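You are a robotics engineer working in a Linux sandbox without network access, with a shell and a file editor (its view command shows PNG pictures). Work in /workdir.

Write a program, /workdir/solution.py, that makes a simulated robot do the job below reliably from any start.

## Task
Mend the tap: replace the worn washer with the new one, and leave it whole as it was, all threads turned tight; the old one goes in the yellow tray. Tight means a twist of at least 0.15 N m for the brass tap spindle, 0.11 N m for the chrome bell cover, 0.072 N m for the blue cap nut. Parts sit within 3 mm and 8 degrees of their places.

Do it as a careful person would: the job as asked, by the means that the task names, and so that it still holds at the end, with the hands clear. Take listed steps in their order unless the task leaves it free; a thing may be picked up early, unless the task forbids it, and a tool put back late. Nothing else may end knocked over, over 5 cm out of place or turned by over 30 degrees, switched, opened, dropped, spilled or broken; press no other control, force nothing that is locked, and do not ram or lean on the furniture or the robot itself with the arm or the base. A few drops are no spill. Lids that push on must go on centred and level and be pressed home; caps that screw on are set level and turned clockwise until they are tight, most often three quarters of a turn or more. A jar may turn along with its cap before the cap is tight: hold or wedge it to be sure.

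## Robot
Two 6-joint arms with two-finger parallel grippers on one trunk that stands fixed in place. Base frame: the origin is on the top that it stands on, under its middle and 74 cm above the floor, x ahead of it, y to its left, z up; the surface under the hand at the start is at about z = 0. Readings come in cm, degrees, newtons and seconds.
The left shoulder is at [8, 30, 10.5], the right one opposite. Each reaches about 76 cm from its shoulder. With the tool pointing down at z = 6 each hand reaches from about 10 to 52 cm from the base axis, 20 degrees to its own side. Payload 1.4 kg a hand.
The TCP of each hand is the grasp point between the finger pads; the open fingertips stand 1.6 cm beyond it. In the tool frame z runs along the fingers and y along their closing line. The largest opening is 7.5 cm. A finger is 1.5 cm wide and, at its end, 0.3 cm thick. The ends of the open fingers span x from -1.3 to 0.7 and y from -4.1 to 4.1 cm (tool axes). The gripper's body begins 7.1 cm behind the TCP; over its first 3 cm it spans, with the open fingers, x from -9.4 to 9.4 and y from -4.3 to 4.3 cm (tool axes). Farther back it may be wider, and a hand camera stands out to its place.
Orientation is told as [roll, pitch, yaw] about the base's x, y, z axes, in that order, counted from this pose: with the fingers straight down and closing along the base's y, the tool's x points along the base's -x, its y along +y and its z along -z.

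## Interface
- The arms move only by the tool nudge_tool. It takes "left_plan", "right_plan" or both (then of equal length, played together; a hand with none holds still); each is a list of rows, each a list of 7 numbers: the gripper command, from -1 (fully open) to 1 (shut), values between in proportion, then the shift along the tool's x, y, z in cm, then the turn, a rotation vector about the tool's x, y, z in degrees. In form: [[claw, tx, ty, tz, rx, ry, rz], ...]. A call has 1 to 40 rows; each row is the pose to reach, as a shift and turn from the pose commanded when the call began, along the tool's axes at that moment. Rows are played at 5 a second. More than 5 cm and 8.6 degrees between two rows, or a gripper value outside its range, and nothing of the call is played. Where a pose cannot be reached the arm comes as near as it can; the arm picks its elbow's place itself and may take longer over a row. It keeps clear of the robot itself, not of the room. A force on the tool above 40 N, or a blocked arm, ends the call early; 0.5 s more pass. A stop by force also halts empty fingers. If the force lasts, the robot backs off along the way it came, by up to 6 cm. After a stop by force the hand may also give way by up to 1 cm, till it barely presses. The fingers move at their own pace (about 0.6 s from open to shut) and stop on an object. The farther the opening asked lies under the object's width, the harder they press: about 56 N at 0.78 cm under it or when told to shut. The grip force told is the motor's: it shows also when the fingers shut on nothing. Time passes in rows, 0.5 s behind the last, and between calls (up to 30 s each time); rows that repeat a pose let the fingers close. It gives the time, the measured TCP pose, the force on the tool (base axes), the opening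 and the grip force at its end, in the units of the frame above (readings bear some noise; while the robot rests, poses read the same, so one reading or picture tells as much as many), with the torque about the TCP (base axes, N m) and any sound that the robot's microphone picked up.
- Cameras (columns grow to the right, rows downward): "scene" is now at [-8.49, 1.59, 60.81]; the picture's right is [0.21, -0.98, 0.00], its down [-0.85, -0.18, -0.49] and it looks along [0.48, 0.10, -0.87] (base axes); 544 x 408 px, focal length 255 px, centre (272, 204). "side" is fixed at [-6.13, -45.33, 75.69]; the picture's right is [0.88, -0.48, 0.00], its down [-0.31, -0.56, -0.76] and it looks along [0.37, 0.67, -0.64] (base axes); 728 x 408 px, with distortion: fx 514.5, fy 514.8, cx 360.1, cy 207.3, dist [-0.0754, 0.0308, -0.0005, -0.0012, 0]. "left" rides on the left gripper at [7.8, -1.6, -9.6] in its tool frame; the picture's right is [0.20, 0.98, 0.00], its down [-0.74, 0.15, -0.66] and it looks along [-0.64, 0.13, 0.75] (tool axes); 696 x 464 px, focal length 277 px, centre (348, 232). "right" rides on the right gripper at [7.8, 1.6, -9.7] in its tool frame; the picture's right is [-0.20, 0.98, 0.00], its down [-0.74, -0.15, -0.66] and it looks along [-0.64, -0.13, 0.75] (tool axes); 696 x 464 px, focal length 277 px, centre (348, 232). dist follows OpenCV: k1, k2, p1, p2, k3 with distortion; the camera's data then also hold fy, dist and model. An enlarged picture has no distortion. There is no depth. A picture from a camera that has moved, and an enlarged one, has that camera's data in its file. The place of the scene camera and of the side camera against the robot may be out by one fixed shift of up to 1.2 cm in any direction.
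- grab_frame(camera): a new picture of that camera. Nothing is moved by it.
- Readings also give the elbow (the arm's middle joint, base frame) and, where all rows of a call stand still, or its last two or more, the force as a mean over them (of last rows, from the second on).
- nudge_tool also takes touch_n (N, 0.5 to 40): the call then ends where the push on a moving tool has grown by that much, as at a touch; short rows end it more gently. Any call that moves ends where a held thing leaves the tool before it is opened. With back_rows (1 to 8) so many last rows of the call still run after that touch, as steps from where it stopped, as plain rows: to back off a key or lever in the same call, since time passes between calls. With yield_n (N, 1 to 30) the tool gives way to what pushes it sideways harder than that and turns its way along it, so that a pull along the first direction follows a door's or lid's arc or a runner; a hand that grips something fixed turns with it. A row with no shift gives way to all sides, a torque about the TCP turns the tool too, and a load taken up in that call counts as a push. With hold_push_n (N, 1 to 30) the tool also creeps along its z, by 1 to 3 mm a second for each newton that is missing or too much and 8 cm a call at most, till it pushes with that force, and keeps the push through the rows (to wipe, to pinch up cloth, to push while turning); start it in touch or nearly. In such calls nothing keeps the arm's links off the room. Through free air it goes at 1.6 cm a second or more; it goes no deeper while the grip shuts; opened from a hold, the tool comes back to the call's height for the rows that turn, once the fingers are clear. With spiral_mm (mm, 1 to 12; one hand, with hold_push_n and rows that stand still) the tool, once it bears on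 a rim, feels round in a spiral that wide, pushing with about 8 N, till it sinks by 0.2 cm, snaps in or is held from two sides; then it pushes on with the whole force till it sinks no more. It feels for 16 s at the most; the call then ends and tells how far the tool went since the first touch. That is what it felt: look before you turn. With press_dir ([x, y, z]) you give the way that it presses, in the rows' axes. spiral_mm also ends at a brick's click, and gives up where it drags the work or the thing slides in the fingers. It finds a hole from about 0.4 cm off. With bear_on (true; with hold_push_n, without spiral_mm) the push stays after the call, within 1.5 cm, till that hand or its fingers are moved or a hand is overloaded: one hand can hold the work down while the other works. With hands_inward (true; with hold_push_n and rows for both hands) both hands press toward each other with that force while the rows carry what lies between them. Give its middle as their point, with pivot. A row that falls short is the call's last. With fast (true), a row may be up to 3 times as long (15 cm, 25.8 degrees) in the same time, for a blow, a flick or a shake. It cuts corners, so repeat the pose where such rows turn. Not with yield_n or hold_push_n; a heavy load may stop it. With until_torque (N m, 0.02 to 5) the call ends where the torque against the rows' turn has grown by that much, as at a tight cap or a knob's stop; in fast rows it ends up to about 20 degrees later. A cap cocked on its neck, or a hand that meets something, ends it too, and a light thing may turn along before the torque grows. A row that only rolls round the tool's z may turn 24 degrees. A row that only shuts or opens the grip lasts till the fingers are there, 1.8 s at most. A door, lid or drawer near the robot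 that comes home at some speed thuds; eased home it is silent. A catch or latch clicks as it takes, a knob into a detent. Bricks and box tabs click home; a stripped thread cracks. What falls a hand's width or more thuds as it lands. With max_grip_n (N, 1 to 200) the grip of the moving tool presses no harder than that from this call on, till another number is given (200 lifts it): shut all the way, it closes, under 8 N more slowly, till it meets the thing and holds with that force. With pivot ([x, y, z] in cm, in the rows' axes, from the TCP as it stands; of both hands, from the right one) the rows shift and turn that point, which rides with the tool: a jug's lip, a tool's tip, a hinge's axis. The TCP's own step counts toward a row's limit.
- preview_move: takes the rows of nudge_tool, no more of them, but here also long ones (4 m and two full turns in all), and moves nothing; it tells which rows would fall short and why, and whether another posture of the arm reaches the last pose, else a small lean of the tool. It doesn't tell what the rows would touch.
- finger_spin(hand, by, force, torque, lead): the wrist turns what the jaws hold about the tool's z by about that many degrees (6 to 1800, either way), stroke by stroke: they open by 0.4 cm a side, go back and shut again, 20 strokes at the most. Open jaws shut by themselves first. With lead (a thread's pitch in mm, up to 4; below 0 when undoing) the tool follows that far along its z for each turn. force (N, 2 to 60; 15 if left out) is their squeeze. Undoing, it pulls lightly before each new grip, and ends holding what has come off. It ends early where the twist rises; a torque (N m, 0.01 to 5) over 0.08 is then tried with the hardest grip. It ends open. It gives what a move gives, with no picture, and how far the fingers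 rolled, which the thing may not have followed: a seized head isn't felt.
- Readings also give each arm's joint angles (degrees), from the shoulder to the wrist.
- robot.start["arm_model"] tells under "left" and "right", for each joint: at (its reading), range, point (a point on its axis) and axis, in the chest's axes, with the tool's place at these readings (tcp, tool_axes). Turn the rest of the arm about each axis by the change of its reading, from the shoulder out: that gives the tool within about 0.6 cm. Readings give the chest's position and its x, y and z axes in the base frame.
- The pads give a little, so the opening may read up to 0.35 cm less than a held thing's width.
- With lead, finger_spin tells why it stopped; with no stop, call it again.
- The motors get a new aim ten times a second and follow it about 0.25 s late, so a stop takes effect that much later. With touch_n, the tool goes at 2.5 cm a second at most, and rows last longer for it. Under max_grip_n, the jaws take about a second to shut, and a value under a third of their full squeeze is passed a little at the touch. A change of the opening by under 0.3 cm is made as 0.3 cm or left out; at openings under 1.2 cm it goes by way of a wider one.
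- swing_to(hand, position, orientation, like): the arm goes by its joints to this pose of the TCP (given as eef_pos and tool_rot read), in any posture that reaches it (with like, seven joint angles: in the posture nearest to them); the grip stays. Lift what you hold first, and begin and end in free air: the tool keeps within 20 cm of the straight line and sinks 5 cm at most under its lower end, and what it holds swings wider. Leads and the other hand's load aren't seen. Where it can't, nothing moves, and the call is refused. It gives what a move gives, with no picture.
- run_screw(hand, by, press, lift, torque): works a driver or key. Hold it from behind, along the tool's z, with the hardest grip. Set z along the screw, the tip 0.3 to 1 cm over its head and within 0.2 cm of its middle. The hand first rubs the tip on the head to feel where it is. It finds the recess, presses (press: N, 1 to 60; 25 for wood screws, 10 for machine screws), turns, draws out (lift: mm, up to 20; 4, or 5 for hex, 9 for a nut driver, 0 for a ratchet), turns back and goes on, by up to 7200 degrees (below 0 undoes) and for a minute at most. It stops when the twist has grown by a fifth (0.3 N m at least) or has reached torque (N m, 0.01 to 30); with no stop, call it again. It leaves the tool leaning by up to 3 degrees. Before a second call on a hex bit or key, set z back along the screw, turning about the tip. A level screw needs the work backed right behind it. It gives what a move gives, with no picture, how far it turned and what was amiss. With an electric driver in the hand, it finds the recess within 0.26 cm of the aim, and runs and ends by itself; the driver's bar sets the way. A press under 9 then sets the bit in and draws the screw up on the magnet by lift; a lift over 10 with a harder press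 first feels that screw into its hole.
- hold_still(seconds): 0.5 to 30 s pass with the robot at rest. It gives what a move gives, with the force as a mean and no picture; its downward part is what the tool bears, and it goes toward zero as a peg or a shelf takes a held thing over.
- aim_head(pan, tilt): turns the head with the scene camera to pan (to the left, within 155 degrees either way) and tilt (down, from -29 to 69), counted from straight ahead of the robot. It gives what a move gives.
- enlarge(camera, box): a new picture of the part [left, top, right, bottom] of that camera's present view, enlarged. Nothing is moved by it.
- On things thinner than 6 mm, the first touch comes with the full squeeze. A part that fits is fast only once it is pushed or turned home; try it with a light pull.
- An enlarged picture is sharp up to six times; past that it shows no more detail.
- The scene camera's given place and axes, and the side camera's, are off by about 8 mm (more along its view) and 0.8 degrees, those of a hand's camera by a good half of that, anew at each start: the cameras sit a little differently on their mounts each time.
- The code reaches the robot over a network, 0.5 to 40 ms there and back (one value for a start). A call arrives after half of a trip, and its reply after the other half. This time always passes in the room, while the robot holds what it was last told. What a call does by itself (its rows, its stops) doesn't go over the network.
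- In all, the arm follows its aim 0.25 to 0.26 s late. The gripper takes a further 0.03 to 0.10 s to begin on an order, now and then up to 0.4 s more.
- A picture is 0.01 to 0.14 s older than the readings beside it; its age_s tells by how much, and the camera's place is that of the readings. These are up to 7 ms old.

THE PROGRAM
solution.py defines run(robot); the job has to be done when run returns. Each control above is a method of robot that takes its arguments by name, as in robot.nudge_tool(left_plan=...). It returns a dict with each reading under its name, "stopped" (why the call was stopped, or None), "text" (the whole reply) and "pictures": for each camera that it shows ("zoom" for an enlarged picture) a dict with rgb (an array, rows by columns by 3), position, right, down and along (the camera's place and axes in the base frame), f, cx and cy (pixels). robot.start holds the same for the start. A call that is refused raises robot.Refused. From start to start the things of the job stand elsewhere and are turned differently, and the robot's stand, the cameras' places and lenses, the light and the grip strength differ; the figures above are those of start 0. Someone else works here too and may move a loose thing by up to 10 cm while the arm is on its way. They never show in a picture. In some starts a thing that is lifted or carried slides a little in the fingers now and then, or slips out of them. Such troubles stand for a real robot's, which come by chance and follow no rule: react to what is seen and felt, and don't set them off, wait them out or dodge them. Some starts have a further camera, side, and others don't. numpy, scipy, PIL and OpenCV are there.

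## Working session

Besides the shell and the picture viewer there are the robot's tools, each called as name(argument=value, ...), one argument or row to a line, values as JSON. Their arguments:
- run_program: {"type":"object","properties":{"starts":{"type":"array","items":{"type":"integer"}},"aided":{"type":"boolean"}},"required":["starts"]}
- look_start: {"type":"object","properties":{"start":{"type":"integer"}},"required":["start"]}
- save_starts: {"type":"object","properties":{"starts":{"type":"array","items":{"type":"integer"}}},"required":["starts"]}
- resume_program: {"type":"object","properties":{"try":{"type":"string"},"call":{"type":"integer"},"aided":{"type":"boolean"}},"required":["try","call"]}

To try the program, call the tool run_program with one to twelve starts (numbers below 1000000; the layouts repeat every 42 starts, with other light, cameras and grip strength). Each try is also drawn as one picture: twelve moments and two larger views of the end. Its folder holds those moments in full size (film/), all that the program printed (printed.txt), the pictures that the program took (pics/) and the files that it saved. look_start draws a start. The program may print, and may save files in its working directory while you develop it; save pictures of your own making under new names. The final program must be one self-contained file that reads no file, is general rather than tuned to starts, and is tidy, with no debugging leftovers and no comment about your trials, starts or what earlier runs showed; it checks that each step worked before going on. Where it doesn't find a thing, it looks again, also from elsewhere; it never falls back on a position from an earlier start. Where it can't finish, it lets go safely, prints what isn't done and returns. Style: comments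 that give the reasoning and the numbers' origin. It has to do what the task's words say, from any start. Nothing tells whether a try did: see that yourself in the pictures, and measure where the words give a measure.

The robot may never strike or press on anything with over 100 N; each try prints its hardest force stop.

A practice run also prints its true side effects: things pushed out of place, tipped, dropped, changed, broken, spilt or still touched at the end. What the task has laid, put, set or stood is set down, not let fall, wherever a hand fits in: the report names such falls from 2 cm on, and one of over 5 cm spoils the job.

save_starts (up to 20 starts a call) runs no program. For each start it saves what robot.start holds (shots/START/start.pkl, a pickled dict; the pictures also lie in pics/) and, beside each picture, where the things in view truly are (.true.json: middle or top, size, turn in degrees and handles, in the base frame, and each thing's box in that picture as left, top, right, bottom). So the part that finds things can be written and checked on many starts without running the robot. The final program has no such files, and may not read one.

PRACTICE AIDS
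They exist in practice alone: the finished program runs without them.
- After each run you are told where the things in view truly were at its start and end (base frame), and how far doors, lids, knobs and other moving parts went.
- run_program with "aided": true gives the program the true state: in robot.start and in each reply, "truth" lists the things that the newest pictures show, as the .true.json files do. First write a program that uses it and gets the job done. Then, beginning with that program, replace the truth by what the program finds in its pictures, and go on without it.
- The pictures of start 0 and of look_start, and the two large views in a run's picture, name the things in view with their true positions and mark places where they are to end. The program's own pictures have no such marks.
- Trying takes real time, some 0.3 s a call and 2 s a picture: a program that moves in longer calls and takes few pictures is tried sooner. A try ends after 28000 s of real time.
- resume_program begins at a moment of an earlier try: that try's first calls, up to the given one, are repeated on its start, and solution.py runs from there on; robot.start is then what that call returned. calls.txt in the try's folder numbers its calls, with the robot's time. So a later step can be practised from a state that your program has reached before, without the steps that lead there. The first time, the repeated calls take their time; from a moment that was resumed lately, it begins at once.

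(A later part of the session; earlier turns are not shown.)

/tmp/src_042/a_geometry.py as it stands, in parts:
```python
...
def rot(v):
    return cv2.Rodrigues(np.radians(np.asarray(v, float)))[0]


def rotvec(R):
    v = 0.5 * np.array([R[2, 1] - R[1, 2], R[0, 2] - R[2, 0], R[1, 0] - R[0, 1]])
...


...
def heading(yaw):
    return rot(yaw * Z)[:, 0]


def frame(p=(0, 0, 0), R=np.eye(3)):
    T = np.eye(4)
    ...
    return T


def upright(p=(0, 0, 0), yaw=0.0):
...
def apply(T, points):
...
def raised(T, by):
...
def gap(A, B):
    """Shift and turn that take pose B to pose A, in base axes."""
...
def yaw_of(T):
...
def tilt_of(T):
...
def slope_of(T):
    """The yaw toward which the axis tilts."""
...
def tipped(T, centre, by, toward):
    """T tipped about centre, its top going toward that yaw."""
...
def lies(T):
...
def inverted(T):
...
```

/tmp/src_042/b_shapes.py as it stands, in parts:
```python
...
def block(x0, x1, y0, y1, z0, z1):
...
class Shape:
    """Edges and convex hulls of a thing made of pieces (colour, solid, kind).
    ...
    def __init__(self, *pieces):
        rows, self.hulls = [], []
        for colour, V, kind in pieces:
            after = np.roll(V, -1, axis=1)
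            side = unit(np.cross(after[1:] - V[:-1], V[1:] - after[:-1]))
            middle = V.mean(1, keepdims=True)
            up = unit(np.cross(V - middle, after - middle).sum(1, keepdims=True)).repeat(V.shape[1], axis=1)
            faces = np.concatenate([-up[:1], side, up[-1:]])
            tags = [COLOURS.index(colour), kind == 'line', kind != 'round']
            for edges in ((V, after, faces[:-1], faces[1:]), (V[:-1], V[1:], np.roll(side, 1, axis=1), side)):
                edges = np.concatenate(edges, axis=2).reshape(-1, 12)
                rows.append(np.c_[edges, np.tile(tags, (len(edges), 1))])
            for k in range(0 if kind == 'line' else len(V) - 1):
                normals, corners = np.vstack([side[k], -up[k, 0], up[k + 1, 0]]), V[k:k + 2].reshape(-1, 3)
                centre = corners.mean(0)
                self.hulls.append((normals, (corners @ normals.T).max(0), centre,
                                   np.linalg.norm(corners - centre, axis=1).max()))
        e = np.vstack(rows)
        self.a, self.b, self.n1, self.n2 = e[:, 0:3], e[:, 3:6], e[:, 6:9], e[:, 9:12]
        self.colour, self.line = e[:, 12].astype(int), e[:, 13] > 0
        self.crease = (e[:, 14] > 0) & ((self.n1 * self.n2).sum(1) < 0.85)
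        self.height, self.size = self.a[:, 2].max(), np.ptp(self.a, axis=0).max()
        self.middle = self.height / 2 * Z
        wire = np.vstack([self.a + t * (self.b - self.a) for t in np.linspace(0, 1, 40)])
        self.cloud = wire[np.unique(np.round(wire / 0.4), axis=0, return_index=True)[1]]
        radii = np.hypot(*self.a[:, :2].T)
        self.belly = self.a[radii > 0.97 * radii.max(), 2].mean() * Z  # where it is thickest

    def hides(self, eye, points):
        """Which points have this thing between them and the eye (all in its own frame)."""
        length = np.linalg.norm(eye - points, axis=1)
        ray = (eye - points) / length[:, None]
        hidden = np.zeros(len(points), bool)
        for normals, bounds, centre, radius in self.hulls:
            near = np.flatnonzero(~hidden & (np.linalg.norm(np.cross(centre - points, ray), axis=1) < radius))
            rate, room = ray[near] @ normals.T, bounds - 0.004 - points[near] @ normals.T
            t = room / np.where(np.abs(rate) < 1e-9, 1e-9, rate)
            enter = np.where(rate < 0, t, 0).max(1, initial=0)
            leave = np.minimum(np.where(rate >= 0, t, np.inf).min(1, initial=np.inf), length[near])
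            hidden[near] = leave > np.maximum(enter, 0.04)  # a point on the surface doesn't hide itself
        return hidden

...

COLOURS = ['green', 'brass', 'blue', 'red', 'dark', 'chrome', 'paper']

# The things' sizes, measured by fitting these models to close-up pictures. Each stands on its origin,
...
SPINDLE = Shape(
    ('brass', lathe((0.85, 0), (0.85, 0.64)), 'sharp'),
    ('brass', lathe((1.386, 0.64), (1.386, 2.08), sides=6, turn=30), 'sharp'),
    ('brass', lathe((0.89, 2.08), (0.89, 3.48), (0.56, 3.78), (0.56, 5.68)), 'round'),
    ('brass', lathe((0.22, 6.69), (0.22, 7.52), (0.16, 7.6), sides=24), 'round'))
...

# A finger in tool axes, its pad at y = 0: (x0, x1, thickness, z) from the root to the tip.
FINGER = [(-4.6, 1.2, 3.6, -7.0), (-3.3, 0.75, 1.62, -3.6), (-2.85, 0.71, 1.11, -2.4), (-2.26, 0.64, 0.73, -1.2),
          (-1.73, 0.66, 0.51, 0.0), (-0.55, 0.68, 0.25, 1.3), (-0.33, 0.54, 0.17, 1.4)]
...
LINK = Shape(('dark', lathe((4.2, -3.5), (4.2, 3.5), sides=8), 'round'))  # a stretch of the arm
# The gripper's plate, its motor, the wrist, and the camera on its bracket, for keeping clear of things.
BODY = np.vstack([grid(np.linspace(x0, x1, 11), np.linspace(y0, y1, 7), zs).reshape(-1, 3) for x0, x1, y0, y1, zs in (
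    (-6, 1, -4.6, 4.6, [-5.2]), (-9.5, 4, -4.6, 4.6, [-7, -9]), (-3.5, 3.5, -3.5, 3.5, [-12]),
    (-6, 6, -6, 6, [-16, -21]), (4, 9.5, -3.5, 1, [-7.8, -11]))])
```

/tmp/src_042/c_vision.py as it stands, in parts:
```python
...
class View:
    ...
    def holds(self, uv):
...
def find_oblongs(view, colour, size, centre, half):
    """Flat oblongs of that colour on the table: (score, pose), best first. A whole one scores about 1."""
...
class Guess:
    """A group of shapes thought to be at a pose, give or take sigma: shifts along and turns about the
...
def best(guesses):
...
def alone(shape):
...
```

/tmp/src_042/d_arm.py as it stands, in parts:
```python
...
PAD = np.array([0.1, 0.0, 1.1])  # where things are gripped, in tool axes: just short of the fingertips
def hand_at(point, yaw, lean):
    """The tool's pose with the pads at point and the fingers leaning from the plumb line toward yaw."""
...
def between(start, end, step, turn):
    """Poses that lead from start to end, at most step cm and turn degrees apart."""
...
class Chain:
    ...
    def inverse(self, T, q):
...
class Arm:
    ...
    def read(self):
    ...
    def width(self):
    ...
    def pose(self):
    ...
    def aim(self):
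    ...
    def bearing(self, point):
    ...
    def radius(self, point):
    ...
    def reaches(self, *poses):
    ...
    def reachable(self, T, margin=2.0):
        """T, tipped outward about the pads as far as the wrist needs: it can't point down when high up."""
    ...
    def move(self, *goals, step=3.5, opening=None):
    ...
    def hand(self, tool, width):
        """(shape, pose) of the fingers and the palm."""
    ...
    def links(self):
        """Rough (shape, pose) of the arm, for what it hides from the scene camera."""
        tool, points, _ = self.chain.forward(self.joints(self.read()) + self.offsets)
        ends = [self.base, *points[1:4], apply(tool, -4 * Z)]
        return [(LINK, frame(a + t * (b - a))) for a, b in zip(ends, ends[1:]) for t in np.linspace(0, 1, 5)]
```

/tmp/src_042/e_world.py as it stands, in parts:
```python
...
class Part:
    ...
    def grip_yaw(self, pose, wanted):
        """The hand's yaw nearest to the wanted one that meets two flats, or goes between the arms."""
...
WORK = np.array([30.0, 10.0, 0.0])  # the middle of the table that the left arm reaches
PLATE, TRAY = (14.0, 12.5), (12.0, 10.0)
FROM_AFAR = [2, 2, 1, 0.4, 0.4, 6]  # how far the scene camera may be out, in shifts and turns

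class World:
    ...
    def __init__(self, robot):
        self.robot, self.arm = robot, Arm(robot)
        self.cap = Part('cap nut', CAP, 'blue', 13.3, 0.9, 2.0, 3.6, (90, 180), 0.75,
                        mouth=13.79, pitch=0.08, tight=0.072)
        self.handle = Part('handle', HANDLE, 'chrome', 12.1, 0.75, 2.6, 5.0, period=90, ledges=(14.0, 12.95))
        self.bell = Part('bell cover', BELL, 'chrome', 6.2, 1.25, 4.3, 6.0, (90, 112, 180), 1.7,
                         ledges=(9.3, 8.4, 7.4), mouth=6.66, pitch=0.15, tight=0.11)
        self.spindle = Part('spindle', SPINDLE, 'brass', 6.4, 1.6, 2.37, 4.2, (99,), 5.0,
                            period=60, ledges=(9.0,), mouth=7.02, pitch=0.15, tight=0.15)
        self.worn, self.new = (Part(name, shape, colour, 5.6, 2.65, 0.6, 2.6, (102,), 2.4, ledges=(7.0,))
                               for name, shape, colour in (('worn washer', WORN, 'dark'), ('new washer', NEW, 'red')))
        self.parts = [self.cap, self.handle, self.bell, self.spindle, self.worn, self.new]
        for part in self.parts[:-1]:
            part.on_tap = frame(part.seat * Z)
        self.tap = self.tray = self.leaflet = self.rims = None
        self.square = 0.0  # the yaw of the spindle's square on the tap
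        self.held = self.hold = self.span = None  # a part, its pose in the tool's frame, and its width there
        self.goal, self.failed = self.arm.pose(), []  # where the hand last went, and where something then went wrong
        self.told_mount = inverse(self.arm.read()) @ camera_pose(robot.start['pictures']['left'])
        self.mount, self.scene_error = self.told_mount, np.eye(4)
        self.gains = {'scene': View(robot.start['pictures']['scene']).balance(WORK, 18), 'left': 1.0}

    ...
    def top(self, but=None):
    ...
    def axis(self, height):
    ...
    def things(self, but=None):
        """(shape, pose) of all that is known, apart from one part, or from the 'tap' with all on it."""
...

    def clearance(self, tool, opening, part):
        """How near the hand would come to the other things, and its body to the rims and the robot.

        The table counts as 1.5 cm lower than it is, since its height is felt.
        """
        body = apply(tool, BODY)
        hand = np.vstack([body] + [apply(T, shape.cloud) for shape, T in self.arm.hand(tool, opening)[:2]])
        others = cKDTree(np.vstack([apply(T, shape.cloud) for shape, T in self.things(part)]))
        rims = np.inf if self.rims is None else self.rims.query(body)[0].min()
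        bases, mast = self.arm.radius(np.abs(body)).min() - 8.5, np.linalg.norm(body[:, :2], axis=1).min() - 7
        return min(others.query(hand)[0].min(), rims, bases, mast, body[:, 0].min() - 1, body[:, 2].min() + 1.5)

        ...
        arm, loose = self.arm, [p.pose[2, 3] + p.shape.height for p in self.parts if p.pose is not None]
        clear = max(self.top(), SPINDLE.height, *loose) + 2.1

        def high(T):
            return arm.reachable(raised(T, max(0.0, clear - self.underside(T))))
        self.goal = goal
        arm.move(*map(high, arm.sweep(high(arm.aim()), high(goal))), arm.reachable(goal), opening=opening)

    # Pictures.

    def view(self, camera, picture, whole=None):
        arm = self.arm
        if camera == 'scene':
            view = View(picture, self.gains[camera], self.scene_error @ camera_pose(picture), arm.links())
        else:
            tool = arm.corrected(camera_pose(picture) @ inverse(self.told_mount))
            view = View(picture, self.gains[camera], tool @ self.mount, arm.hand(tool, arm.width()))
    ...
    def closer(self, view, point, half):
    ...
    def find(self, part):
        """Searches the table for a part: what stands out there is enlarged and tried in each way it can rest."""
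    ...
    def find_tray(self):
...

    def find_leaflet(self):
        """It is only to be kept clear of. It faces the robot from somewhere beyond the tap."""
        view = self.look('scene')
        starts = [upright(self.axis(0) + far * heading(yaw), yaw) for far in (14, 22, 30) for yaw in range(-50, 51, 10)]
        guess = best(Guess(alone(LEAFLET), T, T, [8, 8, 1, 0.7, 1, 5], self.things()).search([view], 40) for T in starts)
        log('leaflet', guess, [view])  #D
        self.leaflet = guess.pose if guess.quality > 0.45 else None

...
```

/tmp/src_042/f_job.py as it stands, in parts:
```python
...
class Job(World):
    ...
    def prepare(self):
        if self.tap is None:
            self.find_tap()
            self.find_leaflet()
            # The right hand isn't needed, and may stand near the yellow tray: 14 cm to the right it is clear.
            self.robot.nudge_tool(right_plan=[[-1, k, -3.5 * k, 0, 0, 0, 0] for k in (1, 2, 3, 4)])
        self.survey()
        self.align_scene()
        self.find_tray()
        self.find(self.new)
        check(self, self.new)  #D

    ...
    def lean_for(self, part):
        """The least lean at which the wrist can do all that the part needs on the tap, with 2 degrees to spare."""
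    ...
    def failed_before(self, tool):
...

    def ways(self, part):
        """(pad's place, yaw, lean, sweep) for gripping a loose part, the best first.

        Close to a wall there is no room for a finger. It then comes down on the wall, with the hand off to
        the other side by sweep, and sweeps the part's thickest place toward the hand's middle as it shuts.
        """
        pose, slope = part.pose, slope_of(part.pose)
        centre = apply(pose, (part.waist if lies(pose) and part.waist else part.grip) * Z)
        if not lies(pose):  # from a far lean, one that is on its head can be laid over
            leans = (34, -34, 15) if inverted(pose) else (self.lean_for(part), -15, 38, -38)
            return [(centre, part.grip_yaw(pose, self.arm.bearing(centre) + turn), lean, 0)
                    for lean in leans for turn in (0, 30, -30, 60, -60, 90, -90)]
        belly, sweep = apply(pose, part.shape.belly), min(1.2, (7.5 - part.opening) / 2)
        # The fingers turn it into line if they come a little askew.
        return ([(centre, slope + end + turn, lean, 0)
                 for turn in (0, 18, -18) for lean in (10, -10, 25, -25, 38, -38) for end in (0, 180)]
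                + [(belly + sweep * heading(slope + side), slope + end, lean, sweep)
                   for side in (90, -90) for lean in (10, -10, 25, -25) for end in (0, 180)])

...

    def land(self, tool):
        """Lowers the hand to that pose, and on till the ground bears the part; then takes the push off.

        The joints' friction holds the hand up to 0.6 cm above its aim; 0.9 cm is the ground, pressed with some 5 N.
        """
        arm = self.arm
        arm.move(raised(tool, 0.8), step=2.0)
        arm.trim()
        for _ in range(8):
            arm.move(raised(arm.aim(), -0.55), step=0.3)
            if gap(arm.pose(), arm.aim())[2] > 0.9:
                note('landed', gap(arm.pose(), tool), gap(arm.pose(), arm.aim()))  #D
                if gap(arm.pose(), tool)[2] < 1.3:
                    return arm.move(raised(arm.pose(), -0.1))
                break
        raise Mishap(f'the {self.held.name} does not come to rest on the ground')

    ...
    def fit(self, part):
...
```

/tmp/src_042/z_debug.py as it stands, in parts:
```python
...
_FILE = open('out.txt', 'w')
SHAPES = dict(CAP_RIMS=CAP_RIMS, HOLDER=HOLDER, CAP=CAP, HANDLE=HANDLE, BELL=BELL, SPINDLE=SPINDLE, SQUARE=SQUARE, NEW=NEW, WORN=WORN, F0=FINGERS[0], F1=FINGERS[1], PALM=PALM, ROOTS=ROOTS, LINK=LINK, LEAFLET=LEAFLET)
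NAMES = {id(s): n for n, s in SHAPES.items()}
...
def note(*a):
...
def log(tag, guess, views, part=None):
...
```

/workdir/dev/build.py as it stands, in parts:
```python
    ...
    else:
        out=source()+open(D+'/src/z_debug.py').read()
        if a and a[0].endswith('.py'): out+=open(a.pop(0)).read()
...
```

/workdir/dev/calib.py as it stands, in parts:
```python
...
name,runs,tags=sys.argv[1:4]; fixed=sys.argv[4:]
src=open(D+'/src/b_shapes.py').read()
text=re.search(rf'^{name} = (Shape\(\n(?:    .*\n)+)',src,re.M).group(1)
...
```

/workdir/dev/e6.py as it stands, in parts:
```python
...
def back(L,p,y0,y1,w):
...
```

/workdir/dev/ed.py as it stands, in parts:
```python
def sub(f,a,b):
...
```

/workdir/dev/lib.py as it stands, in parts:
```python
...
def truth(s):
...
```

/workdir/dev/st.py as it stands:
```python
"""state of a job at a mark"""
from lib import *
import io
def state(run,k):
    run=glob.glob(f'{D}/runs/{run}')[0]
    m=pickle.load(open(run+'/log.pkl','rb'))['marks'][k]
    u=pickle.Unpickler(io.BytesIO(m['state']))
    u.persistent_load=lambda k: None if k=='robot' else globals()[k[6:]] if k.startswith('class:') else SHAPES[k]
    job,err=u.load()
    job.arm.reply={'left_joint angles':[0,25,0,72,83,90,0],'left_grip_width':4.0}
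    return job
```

View /workdir/v/a.png

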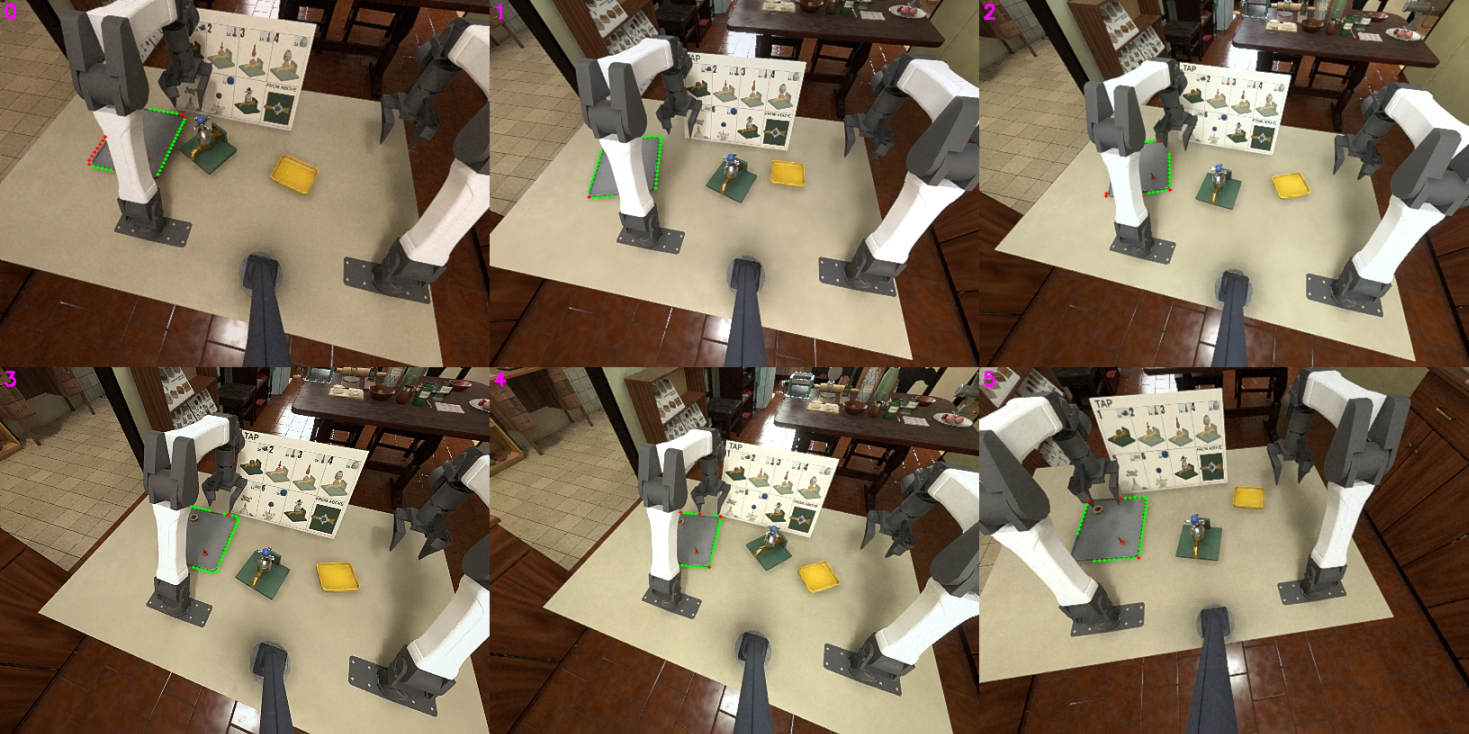

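```bash
cd /workdir && cat > /tmp/e1.py <<'E'
import sys; sys.path.insert(0,'dev')
from ed import *
sub('b_shapes.py','''        self.height, self.size = self.a[:, 2].max(), np.ptp(self.a, axis=0).max()
''','''        self.low, self.high = self.a.min(0), self.a.max(0)
        self.height, self.size = self.high[2], (self.high - self.low).max()
''')
sub('b_shapes.py','''    def hides(self, eye, points):''','''    def distance(self, points):
        """From the nearest of these points, counted up to 2 cm and rather less at corners; below 0 if one is inside."""
        points = points[np.all((points > self.low - 2) & (points < self.high + 2), axis=1)]
        if not len(points):
            return 2.0
        return min((points @ normals.T - bounds).max(1).min() for normals, bounds, _, _ in self.hulls)

    def hides(self, eye, points):''')
sub('b_shapes.py','''COLOURS = ['green', 'brass', 'blue', 'red', 'dark', 'chrome', 'paper']
''','''def apart(these, those):
    """The room between two lists of (shape, pose)."""
    return min(min(a.distance(apply(inverse(A) @ B, b.cloud)), b.distance(apply(inverse(B) @ A, a.cloud)))
               for a, A in these for b, B in those)


def walls(width, depth):
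    """A tray's rim."""
    x, y = width / 2, depth / 2
    sides = (-x, x, -y, 0.5 - y), (-x, x, y - 0.5, y), (-x, 0.5 - x, -y, y), (x - 0.5, x, -y, y)
    return Shape(*[('grey', block(*side, 0, 1.75), 'round') for side in sides])


COLOURS = ['green', 'brass', 'blue', 'red', 'dark', 'chrome', 'paper', 'grey']
''')
sub('b_shapes.py','''
# A finger in tool axes''','''PLATE, TRAY, STORE = (14.0, 12.5), (12.0, 10.0), (22.0, 26.0)  # from above; the store is the new washer's grey tray
TRAY_RIM, STORE_RIM = walls(*TRAY), walls(*STORE)
STORE_OUTLINE = Shape(('grey', block(-11, 11, -13, 13, 0, 1.75), 'round'))

# A finger in tool axes''')
block('b_shapes.py','BODY = np.vstack',None,'''BODY = Shape(*[('dark', block(*box), 'round') for box in (
    (-6, 1, -4.6, 4.6, -7, -5.2), (-9.5, 4, -4.6, 4.6, -9, -7), (-3.5, 3.5, -3.5, 3.5, -16, -9),
    (-6, 6, -6, 6, -21, -16), (4, 9.5, -3.5, 1, -11, -7.8))])
''')
sub('e_world.py','''PLATE, TRAY = (14.0, 12.5), (12.0, 10.0)
''','')
sub('e_world.py','self.tap = self.tray = self.leaflet = self.rims = None','self.tap = self.tray = self.store = self.leaflet = self.rims = None')
block('e_world.py','    def clearance(self','    # Pictures.','''    def obstacles(self, but):
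        trays = (TRAY_RIM, self.tray), (STORE_RIM, self.store)
        return self.things(but) + [(rim, T) for rim, T in trays if T is not None]

    def clearance(self, tool, opening, part):
        """How near the hand would come to the robot and to the things other than that part; below 0 if it would hit.

        Less room will do for the slim fingers, which may even touch down, and above the table, whose height is felt.
        """
        body, others = apply(tool, BODY.cloud), self.obstacles(part)
        rims = np.inf if self.rims is None else self.rims.query(body)[0].min()
        bases, mast = self.arm.radius(np.abs(body)).min() - 8.5, np.linalg.norm(body[:, :2], axis=1).min() - 7
        fingers = apart(self.arm.hand(raised(tool, 0.3), opening)[:2], others)
        return min(apart([(BODY, tool)], others), 2.5 * fingers, rims, bases, mast, body[:, 0].min() - 1, 4 * body[:, 2].min())

    def passage(self, poses, opening, part):
        """The least clearance, up to 1.5 cm, on the way through these poses. The last is the likeliest to lack it."""
        room, path = 1.5, poses[:1] + [T for a, b in zip(poses, poses[1:]) for T in between(a, b, 1.2, 7)]
        while path and room > 0:
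            room = min(room, self.clearance(path.pop(), opening, part))
        return room

    def underside(self, tool):
        """The height of the lowest point of the hand and what it holds."""
        load = [apply(self.hold, self.held.shape.cloud)] if self.held else []
        return apply(tool, np.vstack([PAD, BODY.cloud, *load]))[:, 2].min()

    def high(self, tool):
        """That pose, raised till it clears the tap and the parts by 2 cm."""
        loose = [p.pose[2, 3] + p.shape.height for p in self.parts if p.pose is not None]
        clear = max(self.top(), SPINDLE.height, *loose) + 2.1
        return self.arm.reachable(raised(tool, max(0.0, clear - self.underside(tool))))

    def travel(self, goal, opening=None):
        """Up, across and down."""
        arm, self.goal = self.arm, goal
        arm.move(*map(self.high, arm.sweep(self.high(arm.aim()), self.high(goal))), arm.reachable(goal), opening=opening)

''')
sub('e_world.py','''    def find_leaflet(self):''','''    def find_store(self):
        """It is only to be kept clear of. The arm hides much of it, so its edges tell more than its colour."""
        view = self.closer(self.look('scene'), WORK + [0, 15, 0], 36)
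        guesses = [Guess(alone(STORE_OUTLINE), T @ upright(yaw=turn), T, [3, 3, 0.01, 0.01, 0.01, 10], self.things())
                   .fit([view], (16, 12, 8, 5, 3)) for _, T in find_oblongs(view, 'grey', STORE, WORK, 48) for turn in (0, 90)]
        if guesses: log('store', best(guesses), [view])  #D
        self.store = best(guesses).pose if any(g.quality > 0.6 for g in guesses) else None

    def find_leaflet(self):''')
sub('f_job.py','''        self.find_tray()
        self.find(self.new)''','''        self.find_store()
        self.find_tray()
        self.find(self.new)''')
sub('d_arm.py','''        return [(LINK, frame(a + t * (b - a))) for a, b in zip(ends, ends[1:]) for t in np.linspace(0, 1, 5)]''',
'''        links = [(LINK, frame(a + t * (b - a))) for a, b in zip(ends, ends[1:]) for t in np.linspace(0, 1, 5)]
        return links + [(BODY, tool)] + self.hand(tool, self.width())''')
for f in ('src/z_debug.py','dev/lib.py'):
    s=open(f).read().replace('LINK=LINK,','LINK=LINK, BODY=BODY, STORE_OUTLINE=STORE_OUTLINE,'); open(f,'w').write(s)
block('f_job.py','    def ways(self, part):','    def land(self, tool):','''    def ways(self, part, pose):
        """(pad's place, yaw, lean, sweep) for gripping a loose part in that pose, the best first.

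        Close to a wall there is no room for a finger. It then comes down on the wall, with the hand off to
        the other side by sweep, and sweeps the part's thickest place toward the hand's middle as it shuts.
        """
        slope, centre = slope_of(pose), apply(pose, (part.waist if lies(pose) and part.waist else part.grip) * Z)
        if not lies(pose):  # from a far lean, one that is on its head can be laid over
            leans = (34, -34, 15, 0) if inverted(pose) else (self.lean_for(part), -15, 38, -38, 0)
            yaws = [part.grip_yaw(pose, self.arm.bearing(centre) + turn) for turn in sorted(range(-120, 121, 15), key=abs)]
            return [(centre, yaw, lean, 0) for lean in leans for yaw in dict.fromkeys(np.round(yaws, 1))]
        belly, sweep = apply(pose, part.shape.belly), min(1.2, (7.5 - part.opening) / 2)
        # The fingers turn it into line if they come a little askew.
        return ([(centre, slope + end + turn, lean, 0)
                 for turn in (0, 18, -18) for lean in (10, -10, 25, -25, 38, -38) for end in (0, 180)]
                + [(belly + sweep * heading(slope + side), slope + end, lean, sweep)
                   for side in (90, -90) for lean in (10, -10, 25, -25) for end in (0, 180)])

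    def lookout(self, part, pose, tool):
        """From where the hand looks before it grips: 2.5 cm above the part, and 1 cm back."""
        above = apply(pose, part.shape.cloud)[:, 2].max() + 2.5 - apply(tool, PAD)[2]
        return frame(above * Z - heading(yaw_of(tool))) @ tool

    def approach(self, part, pose, before=None):
        """(score, hand's pose, opening) for gripping a loose part; the score is 0 if there is no way.

        It is the room, less doubts: about a way that has failed, a sweep, or a change from the way chosen before.
        """
        choice = 0, None, None
        for point, yaw, lean, sweep in self.ways(part, pose):
            tool, opening = hand_at(point, yaw, lean), part.opening + 2 * sweep
            change = before is not None and np.linalg.norm(gap(tool, before)[3:]) > 20
            trust = 0.2 ** self.failed_before(tool) * 0.6 ** bool(sweep) * 0.7 ** change
            if 1.5 * trust > choice[0] and self.arm.reaches(tool, raised(tool, 3)):
                room = self.clearance(tool, part.width if sweep else opening, part)
                if room * trust > choice[0]:
                    look = self.lookout(part, pose, tool)
                    path = [self.high(look), look, frame(heading(yaw)) @ look, raised(tool, 1.2 + sweep)]
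                    choice = max(choice, (trust * min(room, self.passage(path, opening, part)), tool, opening), key=lambda c: c[0])
        return choice

    def pushes(self, part):
        """Ways to push a loose part by 4 cm with the flat of the shut fingers, to where it can be gripped best.

        Each is the hand's poses from the way in to the way out, which run along the fingers, under what overhangs.
        """
        cloud, others = apply(part.pose, part.shape.cloud), self.obstacles(part)
        belly = apply(part.pose, part.shape.belly)
        belly[2] = max(belly[2] - 0.3, cloud[:, 2].min() + 0.7)

        def shifted(by, way):
            return frame(by * heading(way)) @ part.pose

        def room(pose):
            return apart([(part.shape, raised(pose, 0.5))], others)
        free = [way for way in range(0, 360, 15) if all(room(shifted(by, way)) > min(room(part.pose), 0) - 0.2 for by in (1, 2, 3, 4))]
        postures = [(0, 0)] + [(lean, toward) for lean in (18, 35, 50) for toward in range(0, 360, 30)]
        for way in sorted(free, key=lambda way: -self.approach(part, shifted(4, way))[0] - 0.02 * np.linalg.norm(shifted(4, way)[:2, 3] - self.axis(0)[:2])):
            behind = belly + (((cloud - belly) @ heading(way)).min() - 1) * heading(way)
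            for lean, toward in postures:
                for turn in (90, -90, 60, -60, 120, -120):
                    start = tipped(hand_at(behind, way + turn, 0), behind, lean, toward)
                    end = frame(5 * heading(way)) @ start
                    yield start @ frame(-6 * Z), start, end, end @ frame(-6 * Z)

    def push(self, part):
        for poses in self.pushes(part):
            if (self.arm.reaches(*poses) and not self.failed_before(poses[0])
                    and self.passage(list(poses[1:3]), 0, part) > 0.3
                    and self.passage([self.high(poses[0]), *poses[:2]], 0, None) > 0.3
                    and self.passage([self.high(poses[3]), *poses[:1:-1]], 0, part) > 0.3):
                return poses

    def pick_up(self, part):
        pass

''')
E
python3 /tmp/e1.py
cat > dev/mc.py <<'E'
"""Monte Carlo: how many resting places round the tap have a free grip or a push"""
from st import *
import random
rnd=random.Random(int(sys.argv[1])); N=int(sys.argv[2])
runs=sorted(glob.glob(D+'/runs/036*'))
res={}
for n in range(N):
    run=os.path.basename(rnd.choice(runs)); k=rnd.randrange(1,6)
    job=state(run,k); part=job.parts[k-1]; part.on_tap=None
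    t=truth(int(run.split('start')[1])%42); x=t['grey parts tray']; c=t['blue cap nut']['centre']; h=t['tap in its holder']
    job.store=job.tap@inverse(upright([c[0],c[1],0],h['yaw']))@upright([*x['centre'][:2],0],x['yaw'])
    while True:
        spot=job.axis(0)+rnd.uniform(2,14)*heading(rnd.uniform(0,360))
        loc=apply(inverse(job.tap),spot)
        floor=1.4 if abs(loc[0])<7 and -6<loc[1]<6.5 else 0.45 if any(np.all(np.abs(apply(inverse(T),spot))[:2]<np.divide(s,2)) for T,s in ((job.tray,TRAY),(job.store,STORE))) else 0
        T=upright(spot,rnd.uniform(0,360))@frame(R=rot([0,rnd.choice((0,*part.tilts)),0]))@frame(-part.shape.middle)
        T=raised(T,floor+0.02-apply(T,part.shape.cloud)[:,2].min())
        if apart([(part.shape,T)],job.obstacles(part))>0: break
    part.pose=T; t0=time.time(); score=job.approach(part,T)[0]; t1=time.time(); kind='grip' if score>0.3 else 'none'
    if kind=='none':
        p=job.push(part)
        if p is not None: kind='push'
        print(run,part.name,'tilt',round(tilt_of(T)),'local',loc[:2],'rel',rot(-job.arm.bearing(job.axis(0))*Z)[:2]@(spot-job.axis(0)),'r',round(job.arm.radius(spot)),round(score,2),kind,round(t1-t0),round(time.time()-t1),flush=True)
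    res[kind]=res.get(kind,0)+1
print(res)
E
cd dev; (timeout 550 python3 mc.py 1 70 > /tmp/mc1.txt 2>&1 &) ; timeout 550 python3 mc.py 2 70 > /tmp/mc2.txt 2>&1; sleep 5; cat /tmp/mc1.txt /tmp/mc2.txt
```

```text
Traceback (most recent call last):
  File "/workdir/dev/mc.py", line 18, in <module>
    if apart([(part.shape,T)],job.obstacles(part))>0: break
                              ~~~~~~~~~~~~~^^^^^^
KeyError: 'left_tool_rot'
036_start43 cap nut tilt 180 local [1.99 2.27] rel [ 2.83 -1.04] r 34 0 none 0 18
036_start54 bell cover tilt 112 local [12.75 -5.78] rel [  3.47 -13.56] r 31 0 push 0 14
036_start59 bell cover tilt 90 local [ -7.59 -10.42] rel [-12.84  -1.19] r 10 0 none 0 28
Traceback (most recent call last):
  File "/workdir/dev/mc.py", line 21, in <module>
    p=job.push(part)
lib.Mishap: a place is out of reach
```

```bash
cd /workdir && grep -n "def " src/f_job.py | sed -n 1,60p && pgrep -af mc.py
```

```text
13:    def steps(self):
21:    def persist(self, step, arguments):
34:    def recover(self, mishap):
50:    def prepare(self):
63:    def withdraw(self):
69:    def grips(self):
72:    def slant(self):
76:    def carrying(self, place, yaw):
81:    def lean_for(self, part):
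92:    def shut(self, part, width=None):
100:    def grasp(self, part, tool, opening, pose):
113:    def take(self, part):
124:    def fetch(self, part):
137:    def holds_well(self):
143:    def seek(self, part):
155:    def go_over_tap(self, part):
160:    def take_off(self, part):
177:    def failed_before(self, tool):
180:    def ways(self, part, pose):
198:    def lookout(self, part, pose, tool):
203:    def approach(self, part, pose, before=None):
221:    def pushes(self, part):
230:        def shifted(by, way):
233:        def room(pose):
245:    def push(self, part):
253:    def pick_up(self, part):
256:    def land(self, tool):
273:    def release(self, pose):
280:    def resting(self, place, yaw, lean):
285:    def standing(self, place, yaw):
293:    def site(self, poses):
308:    def set_down(self, place, yaw):
319:    def lean_grip(self):
326:        def poses(place, yaw):
339:    def put_down(self):
346:    def put_aside(self, part):
351:    def tray_spot(self):
355:    def discard(self, part):
372:    def swing(self):
375:    def arc(self, start, by, rise, step):
379:    def turn(self, part, by, step, **options):
390:    def regrip(self, part, way, lean):
397:    def follows_pull(self):
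408:    def unscrew(self, part, lean):
422:    def start_thread(self, part):
439:    def screw_down(self, part):
453:    def tighten(self, part, lean, idle):
473:    def align(self, height, aside):
478:        def goal():
495:    def feel_past(self, ledge, aligned):
515:    def fit(self, part):
544:    def let_go(self):
556:def run(robot):
```

```bash
cd /workdir && cat > /tmp/e2.py <<'E'
import sys; sys.path.insert(0,'dev')
from ed import *
block('e_world.py','    def passage(self','    def underside(self','''    def passage(self, poses, opening, part):
        """The least clearance, up to 1.5 cm, on the way down to the first of these poses and on through the others."""
        room = min(1.5, self.clearance(poses[-1], opening, part))
        if room <= 0 or not self.arm.reaches(*poses):
            return 0
        try:
            path = [T for a, b in zip([self.high(poses[0]), *poses], poses) for T in between(a, b, 1.2, 7)]
        except Mishap:
            return 0
        while path and room > 0:
            room = min(room, self.clearance(path.pop(), opening, part))
        return room

''')
sub('f_job.py',"path = [self.high(look), look, frame(heading(yaw)) @ look, raised(tool, 1.2 + sweep)]","path = [look, frame(heading(yaw)) @ look, raised(tool, 1.2 + sweep)]")
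block('f_job.py','    def push(self, part):','    def pick_up','''    def push(self, part):
        for poses in self.pushes(part):
            if (self.arm.reaches(poses[1]) and not self.failed_before(poses[0])
                    and self.passage(poses[:2], 0, None) > 0.3 and self.passage(poses[:0:-1], 0, part) > 0.3):
                return poses

''')
E
python3 /tmp/e2.py
python3 - <<'E'
s=open('/workdir/dev/mc.py').read()
s=s.replace("job=state(run,k); part=job.parts[k-1]","M=pickle.load(open(f'{D}/runs/{run}/log.pkl','rb'))['marks']; job=state(run,[i for i,m in enumerate(M) if m['step']==k][0]); part=job.parts[k-1]")
open('/workdir/dev/mc.py','w').write(s)
E
cd dev; export OMP_NUM_THREADS=1 OPENBLAS_NUM_THREADS=1; timeout 560 python3 mc.py 1 100 > /tmp/mc1.txt 2>&1 & timeout 560 python3 mc.py 2 100 > /tmp/mc2.txt 2>&1; wait; cat /tmp/mc1.txt /tmp/mc2.txt | cut -c10-
```

```text
43 cap nut tilt 90 local [ 1.25 -1.94] rel [-1.36 -1.86] r 30 0 none 0 14
59 handle tilt 0 local [ 2.35 -1.93] rel [ 0.1  -3.04] r 23 0 push 0 9
52 worn washer tilt 102 local [12.69 -3.01] rel [ -0.88 -13.01] r 30 0 none 0 28
62 bell cover tilt 90 local [5.13 4.16] rel [ 6.42 -1.57] r 39 0 push 0 10
59 cap nut tilt 0 local [-1.74 -1.48] rel [-2.26  0.32] r 21 0 none 1 29
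54 cap nut tilt 180 local [4.98 0.76] rel [ 3.71 -3.41] r 29 0 none 1 40
57 cap nut tilt 0 local [-1.17 -4.56] rel [-4.49 -1.39] r 23 0 none 1 30
61 cap nut tilt 180 local [3.87 1.23] rel [ 4.03 -0.46] r 37 0 none 0 28
54 worn washer tilt 102 local [-5.83 -5.47] rel [-7.92  1.14] r 17 0 push 0 9
52 worn washer tilt 102 local [11.26 -3.08] rel [ -1.18 -11.62] r 29 0 none 0 23
52 handle tilt 0 local [11.5  -0.49] rel [  1.42 -11.43] r 31 0 none 0 21
52 handle tilt 0 local [12.43  4.33] rel [  6.32 -11.54] r 36 0 none 0 25
64 cap nut tilt 90 local [5.25 5.13] rel [6.93 2.41] r 37 0 none 0 42
54 bell cover tilt 90 local [ 1.84 -8.34] rel [-5.35 -6.66] r 20 0 none 0 22
54 handle tilt 0 local [-1.83  2.17] rel [0.55 2.78] r 25 0 none 0 10
57 handle tilt 0 local [-2.11  0.56] rel [-0.63  2.09] r 27 0 none 0 42
52 cap nut tilt 90 local [2.7  8.64] rel [ 8.97 -1.25] r 37 0 none 0 23
54 handle tilt 0 local [ 4.19 -4.49] rel [-0.9  -6.08] r 25 0 none 0 33
61 cap nut tilt 90 local [3.12 2.14] rel [3.72 0.68] r 37 0 none 0 21
57 handle tilt 0 local [ 1.19 -1.73] rel [-0.86 -1.92] r 26 0 none 0 35
49 spindle tilt 99 local [3.99 5.75] rel [ 6.92 -1.04] r 33 0.23 push 0 3
79, 'none': 17, 'push': 4}
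43 cap nut tilt 180 local [1.99 2.27] rel [ 2.83 -1.04] r 34 0 none 0 16
54 bell cover tilt 112 local [12.75 -5.78] rel [  3.47 -13.56] r 31 0 push 0 12
59 bell cover tilt 90 local [ -7.59 -10.42] rel [-12.84  -1.19] r 10 0 none 0 42
59 bell cover tilt 90 local [-10.39  -4.71] rel [-10.4    4.69] r 13 0 none 0 51
64 cap nut tilt 0 local [ 1.61 -2.17] rel [ 0.54 -2.65] r 31 0 none 1 29
49 handle tilt 0 local [0.99 2.29] rel [2.49 0.11] r 29 0 none 0 29
59 handle tilt 0 local [-0.9  -9.58] rel [-7.8  -5.64] r 16 0 none 0 30
52 cap nut tilt 0 local [-2.64 -1.81] rel [-2.21  2.31] r 26 0 push 1 20
52 handle tilt 0 local [ 6.21 -8.77] rel [-7.63 -7.57] r 22 0 none 0 18
57 worn washer tilt 102 local [0.92 8.93] rel [8.1  3.87] r 35 0.3 push 0 9
64 bell cover tilt 0 local [5.11 2.52] rel [5.7 0.1] r 36 0.15 none 1 28
54 handle tilt 0 local [11.83 -2.48] rel [  5.44 -10.8 ] r 32 0 push 0 6
47 cap nut tilt 0 local [1.88 2.29] rel [ 2.96 -0.16] r 39 0 none 1 20
64 cap nut tilt 180 local [ 1.44 -1.79] rel [ 0.54 -2.23] r 31 0 none 0 26
59 bell cover tilt 112 local [ -4.86 -11.55] rel [-11.88  -3.98] r 12 0 none 0 47
54 spindle tilt 99 local [2.15 1.97] rel [ 2.89 -0.45] r 28 0 push 0 17
59 bell cover tilt 112 local [ -6.42 -11.37] rel [-12.78  -2.7 ] r 10 0 none 0 47
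47 spindle tilt 0 local [4.81 3.  ] rel [ 5.25 -2.13] r 41 0 push 0 3
43 handle tilt 0 local [ 1.22 -8.66] rel [-7.65 -4.25] r 24 0 push 0 15
52 handle tilt 0 local [8.91 7.87] rel [ 9.24 -7.49] r 38 0 none 0 24
62 handle tilt 0 local [ 2.26 -3.24] rel [-1.23 -3.75] r 31 0 push 0 26
```

```bash
cd /workdir/dev && cat > mc2.py <<'E'
from st import *
import random, collections
def sample(rnd):
    runs=sorted(glob.glob(D+'/runs/036*'))
    run=os.path.basename(rnd.choice(runs)); k=rnd.randrange(1,6)
    M=pickle.load(open(f'{D}/runs/{run}/log.pkl','rb'))['marks']; job=state(run,[i for i,m in enumerate(M) if m['step']==k][0]); part=job.parts[k-1]; part.on_tap=None
    t=truth(int(run.split('start')[1])%42); x=t['grey parts tray']; c=t['blue cap nut']['centre']; h=t['tap in its holder']
    job.store=job.tap@inverse(upright([c[0],c[1],0],h['yaw']))@upright([*x['centre'][:2],0],x['yaw'])
    while True:
        spot=job.axis(0)+np.sqrt(rnd.uniform(3**2,14**2))*heading(rnd.uniform(0,360))
        loc=apply(inverse(job.tap),spot)
        floor=1.4 if abs(loc[0])<7 and -6<loc[1]<6.5 else 0.45 if any(np.all(np.abs(apply(inverse(T),spot))[:2]<np.divide(s,2)) for T,s in ((job.tray,TRAY),(job.store,STORE))) else 0
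        T=upright(spot,rnd.uniform(0,360))@frame(R=rot([0,rnd.choice((0,*part.tilts)),0]))@frame(-part.shape.middle)
        T=raised(T,floor+0.02-apply(T,part.shape.cloud)[:,2].min())
        if apart([(part.shape,T)],job.obstacles(part))>0: break
    part.pose=T
    return run,job,part,spot,floor
def terms(job,tool,opening,part):
    body,others=apply(tool,BODY.cloud),job.obstacles(part); names={id(v):k for k,v in SHAPES.items()}; names[id(TRAY_RIM)]='yrim'; names[id(STORE_RIM)]='grim'
    d={'rims':9 if job.rims is None else job.rims.query(body)[0].min(),'base':job.arm.radius(np.abs(body)).min()-8.5,'mast':np.linalg.norm(body[:,:2],axis=1).min()-7,'x':body[:,0].min()-1,'z':4*body[:,2].min()}
    for o in others:
        d['B'+names[id(o[0])]]=apart([(BODY,tool)],[o]); d['F'+names[id(o[0])]]=2.5*apart(job.arm.hand(raised(tool,.3),opening)[:2],[o])
    return d
if __name__=='__main__':
  rnd=random.Random(int(sys.argv[1])); bad=0; N=int(sys.argv[2])
  for n in range(N):
    run,job,part,spot,floor=sample(rnd); T=part.pose
    if job.approach(part,T)[0]>0.3: continue
    bad+=1; c=collections.Counter()
    for point,yaw,lean,sweep in job.ways(part,T):
        tool=hand_at(point,yaw,lean)
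        if not job.arm.reaches(tool,raised(tool,3)): c['reach']+=1; continue
        d=terms(job,tool,part.width if sweep else part.opening,part); k=min(d,key=d.get)
        if d[k]<0.3: c[k]+=1
        elif not job.arm.reaches(job.lookout(part,T,tool)): c['look']+=1
        else: c['path']+=1
    print(run[9:],part.name[:6],round(tilt_of(T)),floor,'rel',np.round(rot(-job.arm.bearing(job.axis(0))*Z)[:2]@(spot-job.axis(0))),'r',round(job.arm.radius(spot)),dict(c.most_common(5)),flush=True)
  print(bad,N)
E
export OMP_NUM_THREADS=1 OPENBLAS_NUM_THREADS=1; timeout 560 python3 mc2.py 1 100 > /tmp/mc1.txt 2>&1 & timeout 560 python3 mc2.py 2 100 > /tmp/mc2.txt 2>&1; wait; cat /tmp/mc1.txt /tmp/mc2.txt | tr -d "'"
```

```text
43 cap nu 90 1.4 rel [-2. -3.] r 30 {reach: 33, FBELL: 10, FHOLDER: 6, FSPINDLE: 1, FWORN: 1}
59 handle 0 0 rel [-12.   0.] r 11 {base: 15, reach: 4, FHOLDER: 1}
59 cap nu 0 0 rel [-8. -9.] r 17 {path: 23, base: 18, x: 11, BBELL: 9, reach: 8}
57 cap nu 0 0 rel [6. 7.] r 33 {FHOLDER: 50, reach: 15, BHANDLE: 10, BBELL: 5, BSPINDLE: 2}
63 bell c 90 1.4 rel [-2. -5.] r 28 {reach: 34, FSPINDLE: 14, FHOLDER: 4}
52 bell c 180 0 rel [-11.   1.] r 17 {base: 25, path: 18, x: 11, reach: 9, mast: 2}
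52 handle 0 0 rel [ -1. -11.] r 29 {mast: 9, x: 4, reach: 2}
54 cap nu 180 0 rel [  2. -14.] r 30 {mast: 41, reach: 13, x: 10, BHANDLE: 2, BHOLDER: 1}
64 cap nu 90 0 rel [13.  3.] r 44 {reach: 39, BBELL: 5, path: 4, BHANDLE: 3, BHOLDER: 1}
59 handle 0 0 rel [-10.  -5.] r 14 {base: 10, reach: 2, FHOLDER: 2, x: 1}
59 worn w 102 0 rel [-13.  -0.] r 10 {base: 41, reach: 11}
63 cap nu 90 0 rel [13. -1.] r 42 {reach: 39, Fyrim: 7, BBELL: 3, BHANDLE: 2, FHOLDER: 1}
52 bell c 112 0 rel [  1. -10.] r 31 {reach: 34, mast: 18}
54 handle 0 0 rel [ -2. -12.] r 26 {mast: 9, reach: 7, x: 2, BHOLDER: 1, BSPINDLE: 1}
14 100
43 cap nu 180 1.4 rel [ 5. -2.] r 36 {FBELL: 31, reach: 15, BHANDLE: 9, FHOLDER: 6, BSPINDLE: 4}
54 bell c 112 0 rel [  3. -14.] r 31 {reach: 34, mast: 17, x: 1}
54 handle 0 0 rel [-12.   1.] r 12 {base: 11, reach: 2, FHOLDER: 1, x: 1}
64 cap nu 0 1.4 rel [ 1. -4.] r 32 {FBELL: 30, reach: 15, BHANDLE: 13, FHOLDER: 12, BSPINDLE: 6}
47 cap nu 180 0 rel [10.  1.] r 45 {FHOLDER: 36, reach: 25, BBELL: 4, BHANDLE: 3}
52 spindl 0 0 rel [-9. -9.] r 21 {x: 11, mast: 7, reach: 4, base: 1, BHOLDER: 1}
54 handle 0 1.4 rel [-3. -4.] r 22 {reach: 7, FBELL: 5, FSPINDLE: 4, FHOLDER: 1, base: 1}
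49 cap nu 0 0 rel [-7. -3.] r 19 {FHOLDER: 44, FBELL: 13, base: 11, BSPINDLE: 7, reach: 7}
56 handle 0 0 rel [10. -1.] r 47 {reach: 11, FHOLDER: 8, BBELL: 1}
47 handle 0 0 rel [ 8. -6.] r 44 {reach: 14, FHOLDER: 3, BBELL: 2, BSPINDLE: 1}
57 bell c 112 0 rel [  2. -10.] r 31 {mast: 27, BSPINDLE: 10, BHOLDER: 7, reach: 5, FSPINDLE: 1}
57 spindl 99 1.4 rel [-3.  1.] r 24 {reach: 29, FHOLDER: 15, base: 5, BWORN: 2, path: 1}
52 cap nu 90 1.4 rel [-5. -8.] r 25 {mast: 24, reach: 17, x: 5, FBELL: 3, FHOLDER: 1}
52 cap nu 180 0 rel [ -0. -10.] r 30 {mast: 42, reach: 13, x: 12, BHANDLE: 1}
59 bell c 112 0 rel [-9.  7.] r 15 {base: 18, path: 16, reach: 4, BSPINDLE: 4, look: 3}
63 handle 0 0 rel [9. 4.] r 38 {reach: 10, FHOLDER: 8, BBELL: 2}
47 worn w 102 1.4 rel [-3. -1.] r 33 {FHOLDER: 28, reach: 24}
54 handle 0 0 rel [  3. -13.] r 31 {mast: 8, reach: 8, x: 2, BHOLDER: 1, path: 1}
59 spindl 0 0 rel [-10.  -1.] r 13 {base: 17, reach: 4, FHOLDER: 3, BHOLDER: 1}
19 100
```

```bash
cd /workdir && grep -h SHORT runs/0[34]*/out.txt | cut -c8-330 | sed 's/[0-9.]\+/N/g' | sort | uniq -c | sort -rn | head -8; grep -l SHORT runs/0[34]*/out.txt; grep -h -i "short" runs/034_start0/moves.txt | cut -c1-260 | head -6
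```

```text
      1 SHORT time_s: N left_eef_pos: [N, N, N] left_tool_rot: [-N, -N, -N] left_contact_force: [-N, N, N] left_moment: [-N, N, -N] left_grip_width: N left_grasp_force: N left_joint angles: [N, -N, N, N, N, N, -N] left_elbow: [N, N, N] left ha
      1 SHORT time_s: N left_eef_pos: [N, N, N] left_tool_rot: [-N, -N, -N] left_contact_force: [-N, N, -N] left_moment: [N, N, N] left_grip_width: N left_grasp_force: N left_joint angles: [N, -N, N, N, N, N, -N] left_elbow: [N, N, N] left h
      1 SHORT time_s: N left_eef_pos: [N, N, N] left_tool_rot: [-N, -N, -N] left_contact_force: [-N, N, -N] left_moment: [-N, N, N] left_grip_width: N left_grasp_force: N left_joint angles: [N, -N, N, N, N, N, -N] left_elbow: [N, N, N] left h
      1 SHORT time_s: N left_eef_pos: [N, N, N] left_tool_rot: [-N, -N, -N] left_contact_force: [-N, N, -N] left_moment: [-N, -N, N] left_grip_width: N left_grasp_force: N left_joint angles: [N, -N, N, N, N, N, -N] left_elbow: [N, N, N] left ha
      1 SHORT time_s: N left_eef_pos: [N, -N, N] left_tool_rot: [N, N, N] left_contact_force: [N, N, -N] left_moment: [-N, N, -N] left_grip_width: N left_grasp_force: N left_joint angles: [N, N, N, N, N, N, -N] left_elbow: [N, N, N] left han
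      1 SHORT time_s: N left_eef_pos: [N, -N, N] left_tool_rot: [N, N, N] left_contact_force: [N, -N, N] left_moment: [N, -N, -N] left_grip_width: N left_grasp_force: N left_joint angles: [N, N, N, N, N, N, -N] left_elbow: [N, N, N] left
      1 SHORT time_s: N left_eef_pos: [N, -N, N] left_tool_rot: [N, N, N] left_contact_force: [-N, N, N] left_moment: [N, N, N] left_grip_width: N left_grasp_force: N left_joint angles: [N, N, N, N, N, N, -N] left_elbow: [N, N, N] left hand
      1 SHORT time_s: N left_eef_pos: [N, -N, N] left_tool_rot: [N, N, N] left_contact_force: [-N, -N, N] left_moment: [N, N, N] left_grip_width: N left_grasp_force: N left_joint angles: [N, N, N, N, N, N, -N] left_elbow: [N, N, N] left hand 
runs/033_start6/out.txtgrep: runs/034_start0/moves.txt: No such file or directory
```

```bash
cd /workdir && cat > dev/x5.py <<'E'

def plan(job, steps):
    arm = job.arm
    def probe(tag, poses):
        rows = []
        for T in poses:
            step = inverse(arm.sent) @ T
            rows.append([0.0, *map(float, step[:3, 3]), *map(float, rotvec(step[:3, :3]))])
        r = job.robot.preview_move(left_plan=rows)
        note(tag, r['text'][:420])
        note('   ', [(k + 1, int(arm.reaches(T)), round(float(arm.radius(np.abs(apply(T, BODY.cloud))).min()), 1), round(float(np.linalg.norm(apply(T, BODY.cloud)[:, :2], axis=1).min()), 1)) for k, T in enumerate(poses)][::2])
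    for b, lean, turn in ((0, 10, 0), (0, 0, 0), (0, -15, 0), (-40, -15, 0), (-40, 0, 90), (0, -30, 0)):
        probe(f'base {b} {lean} {turn}', [hand_at(arm.base + r * heading(b) + 1 * Z, b + turn, lean) for r in np.arange(24, 4, -1.0)])
    for turn, lean in ((0, 10), (90, 0), (0, 30)):
        pts = [np.array([d * 0.7, d * 0.7, 1]) for d in np.arange(22, 4, -1.0)]
        probe(f'mast {turn} {lean}', [hand_at(p, arm.bearing(p) + turn, lean) for p in pts])
    pts = [arm.base + 16 * heading(b) + Z for b in range(-20, -141, -10)]
    probe('round', [hand_at(p, arm.bearing(p), 0) for p in pts])
    return []
E
python3 dev/build.py dev/x5.py
```

```text
1917 lines
```

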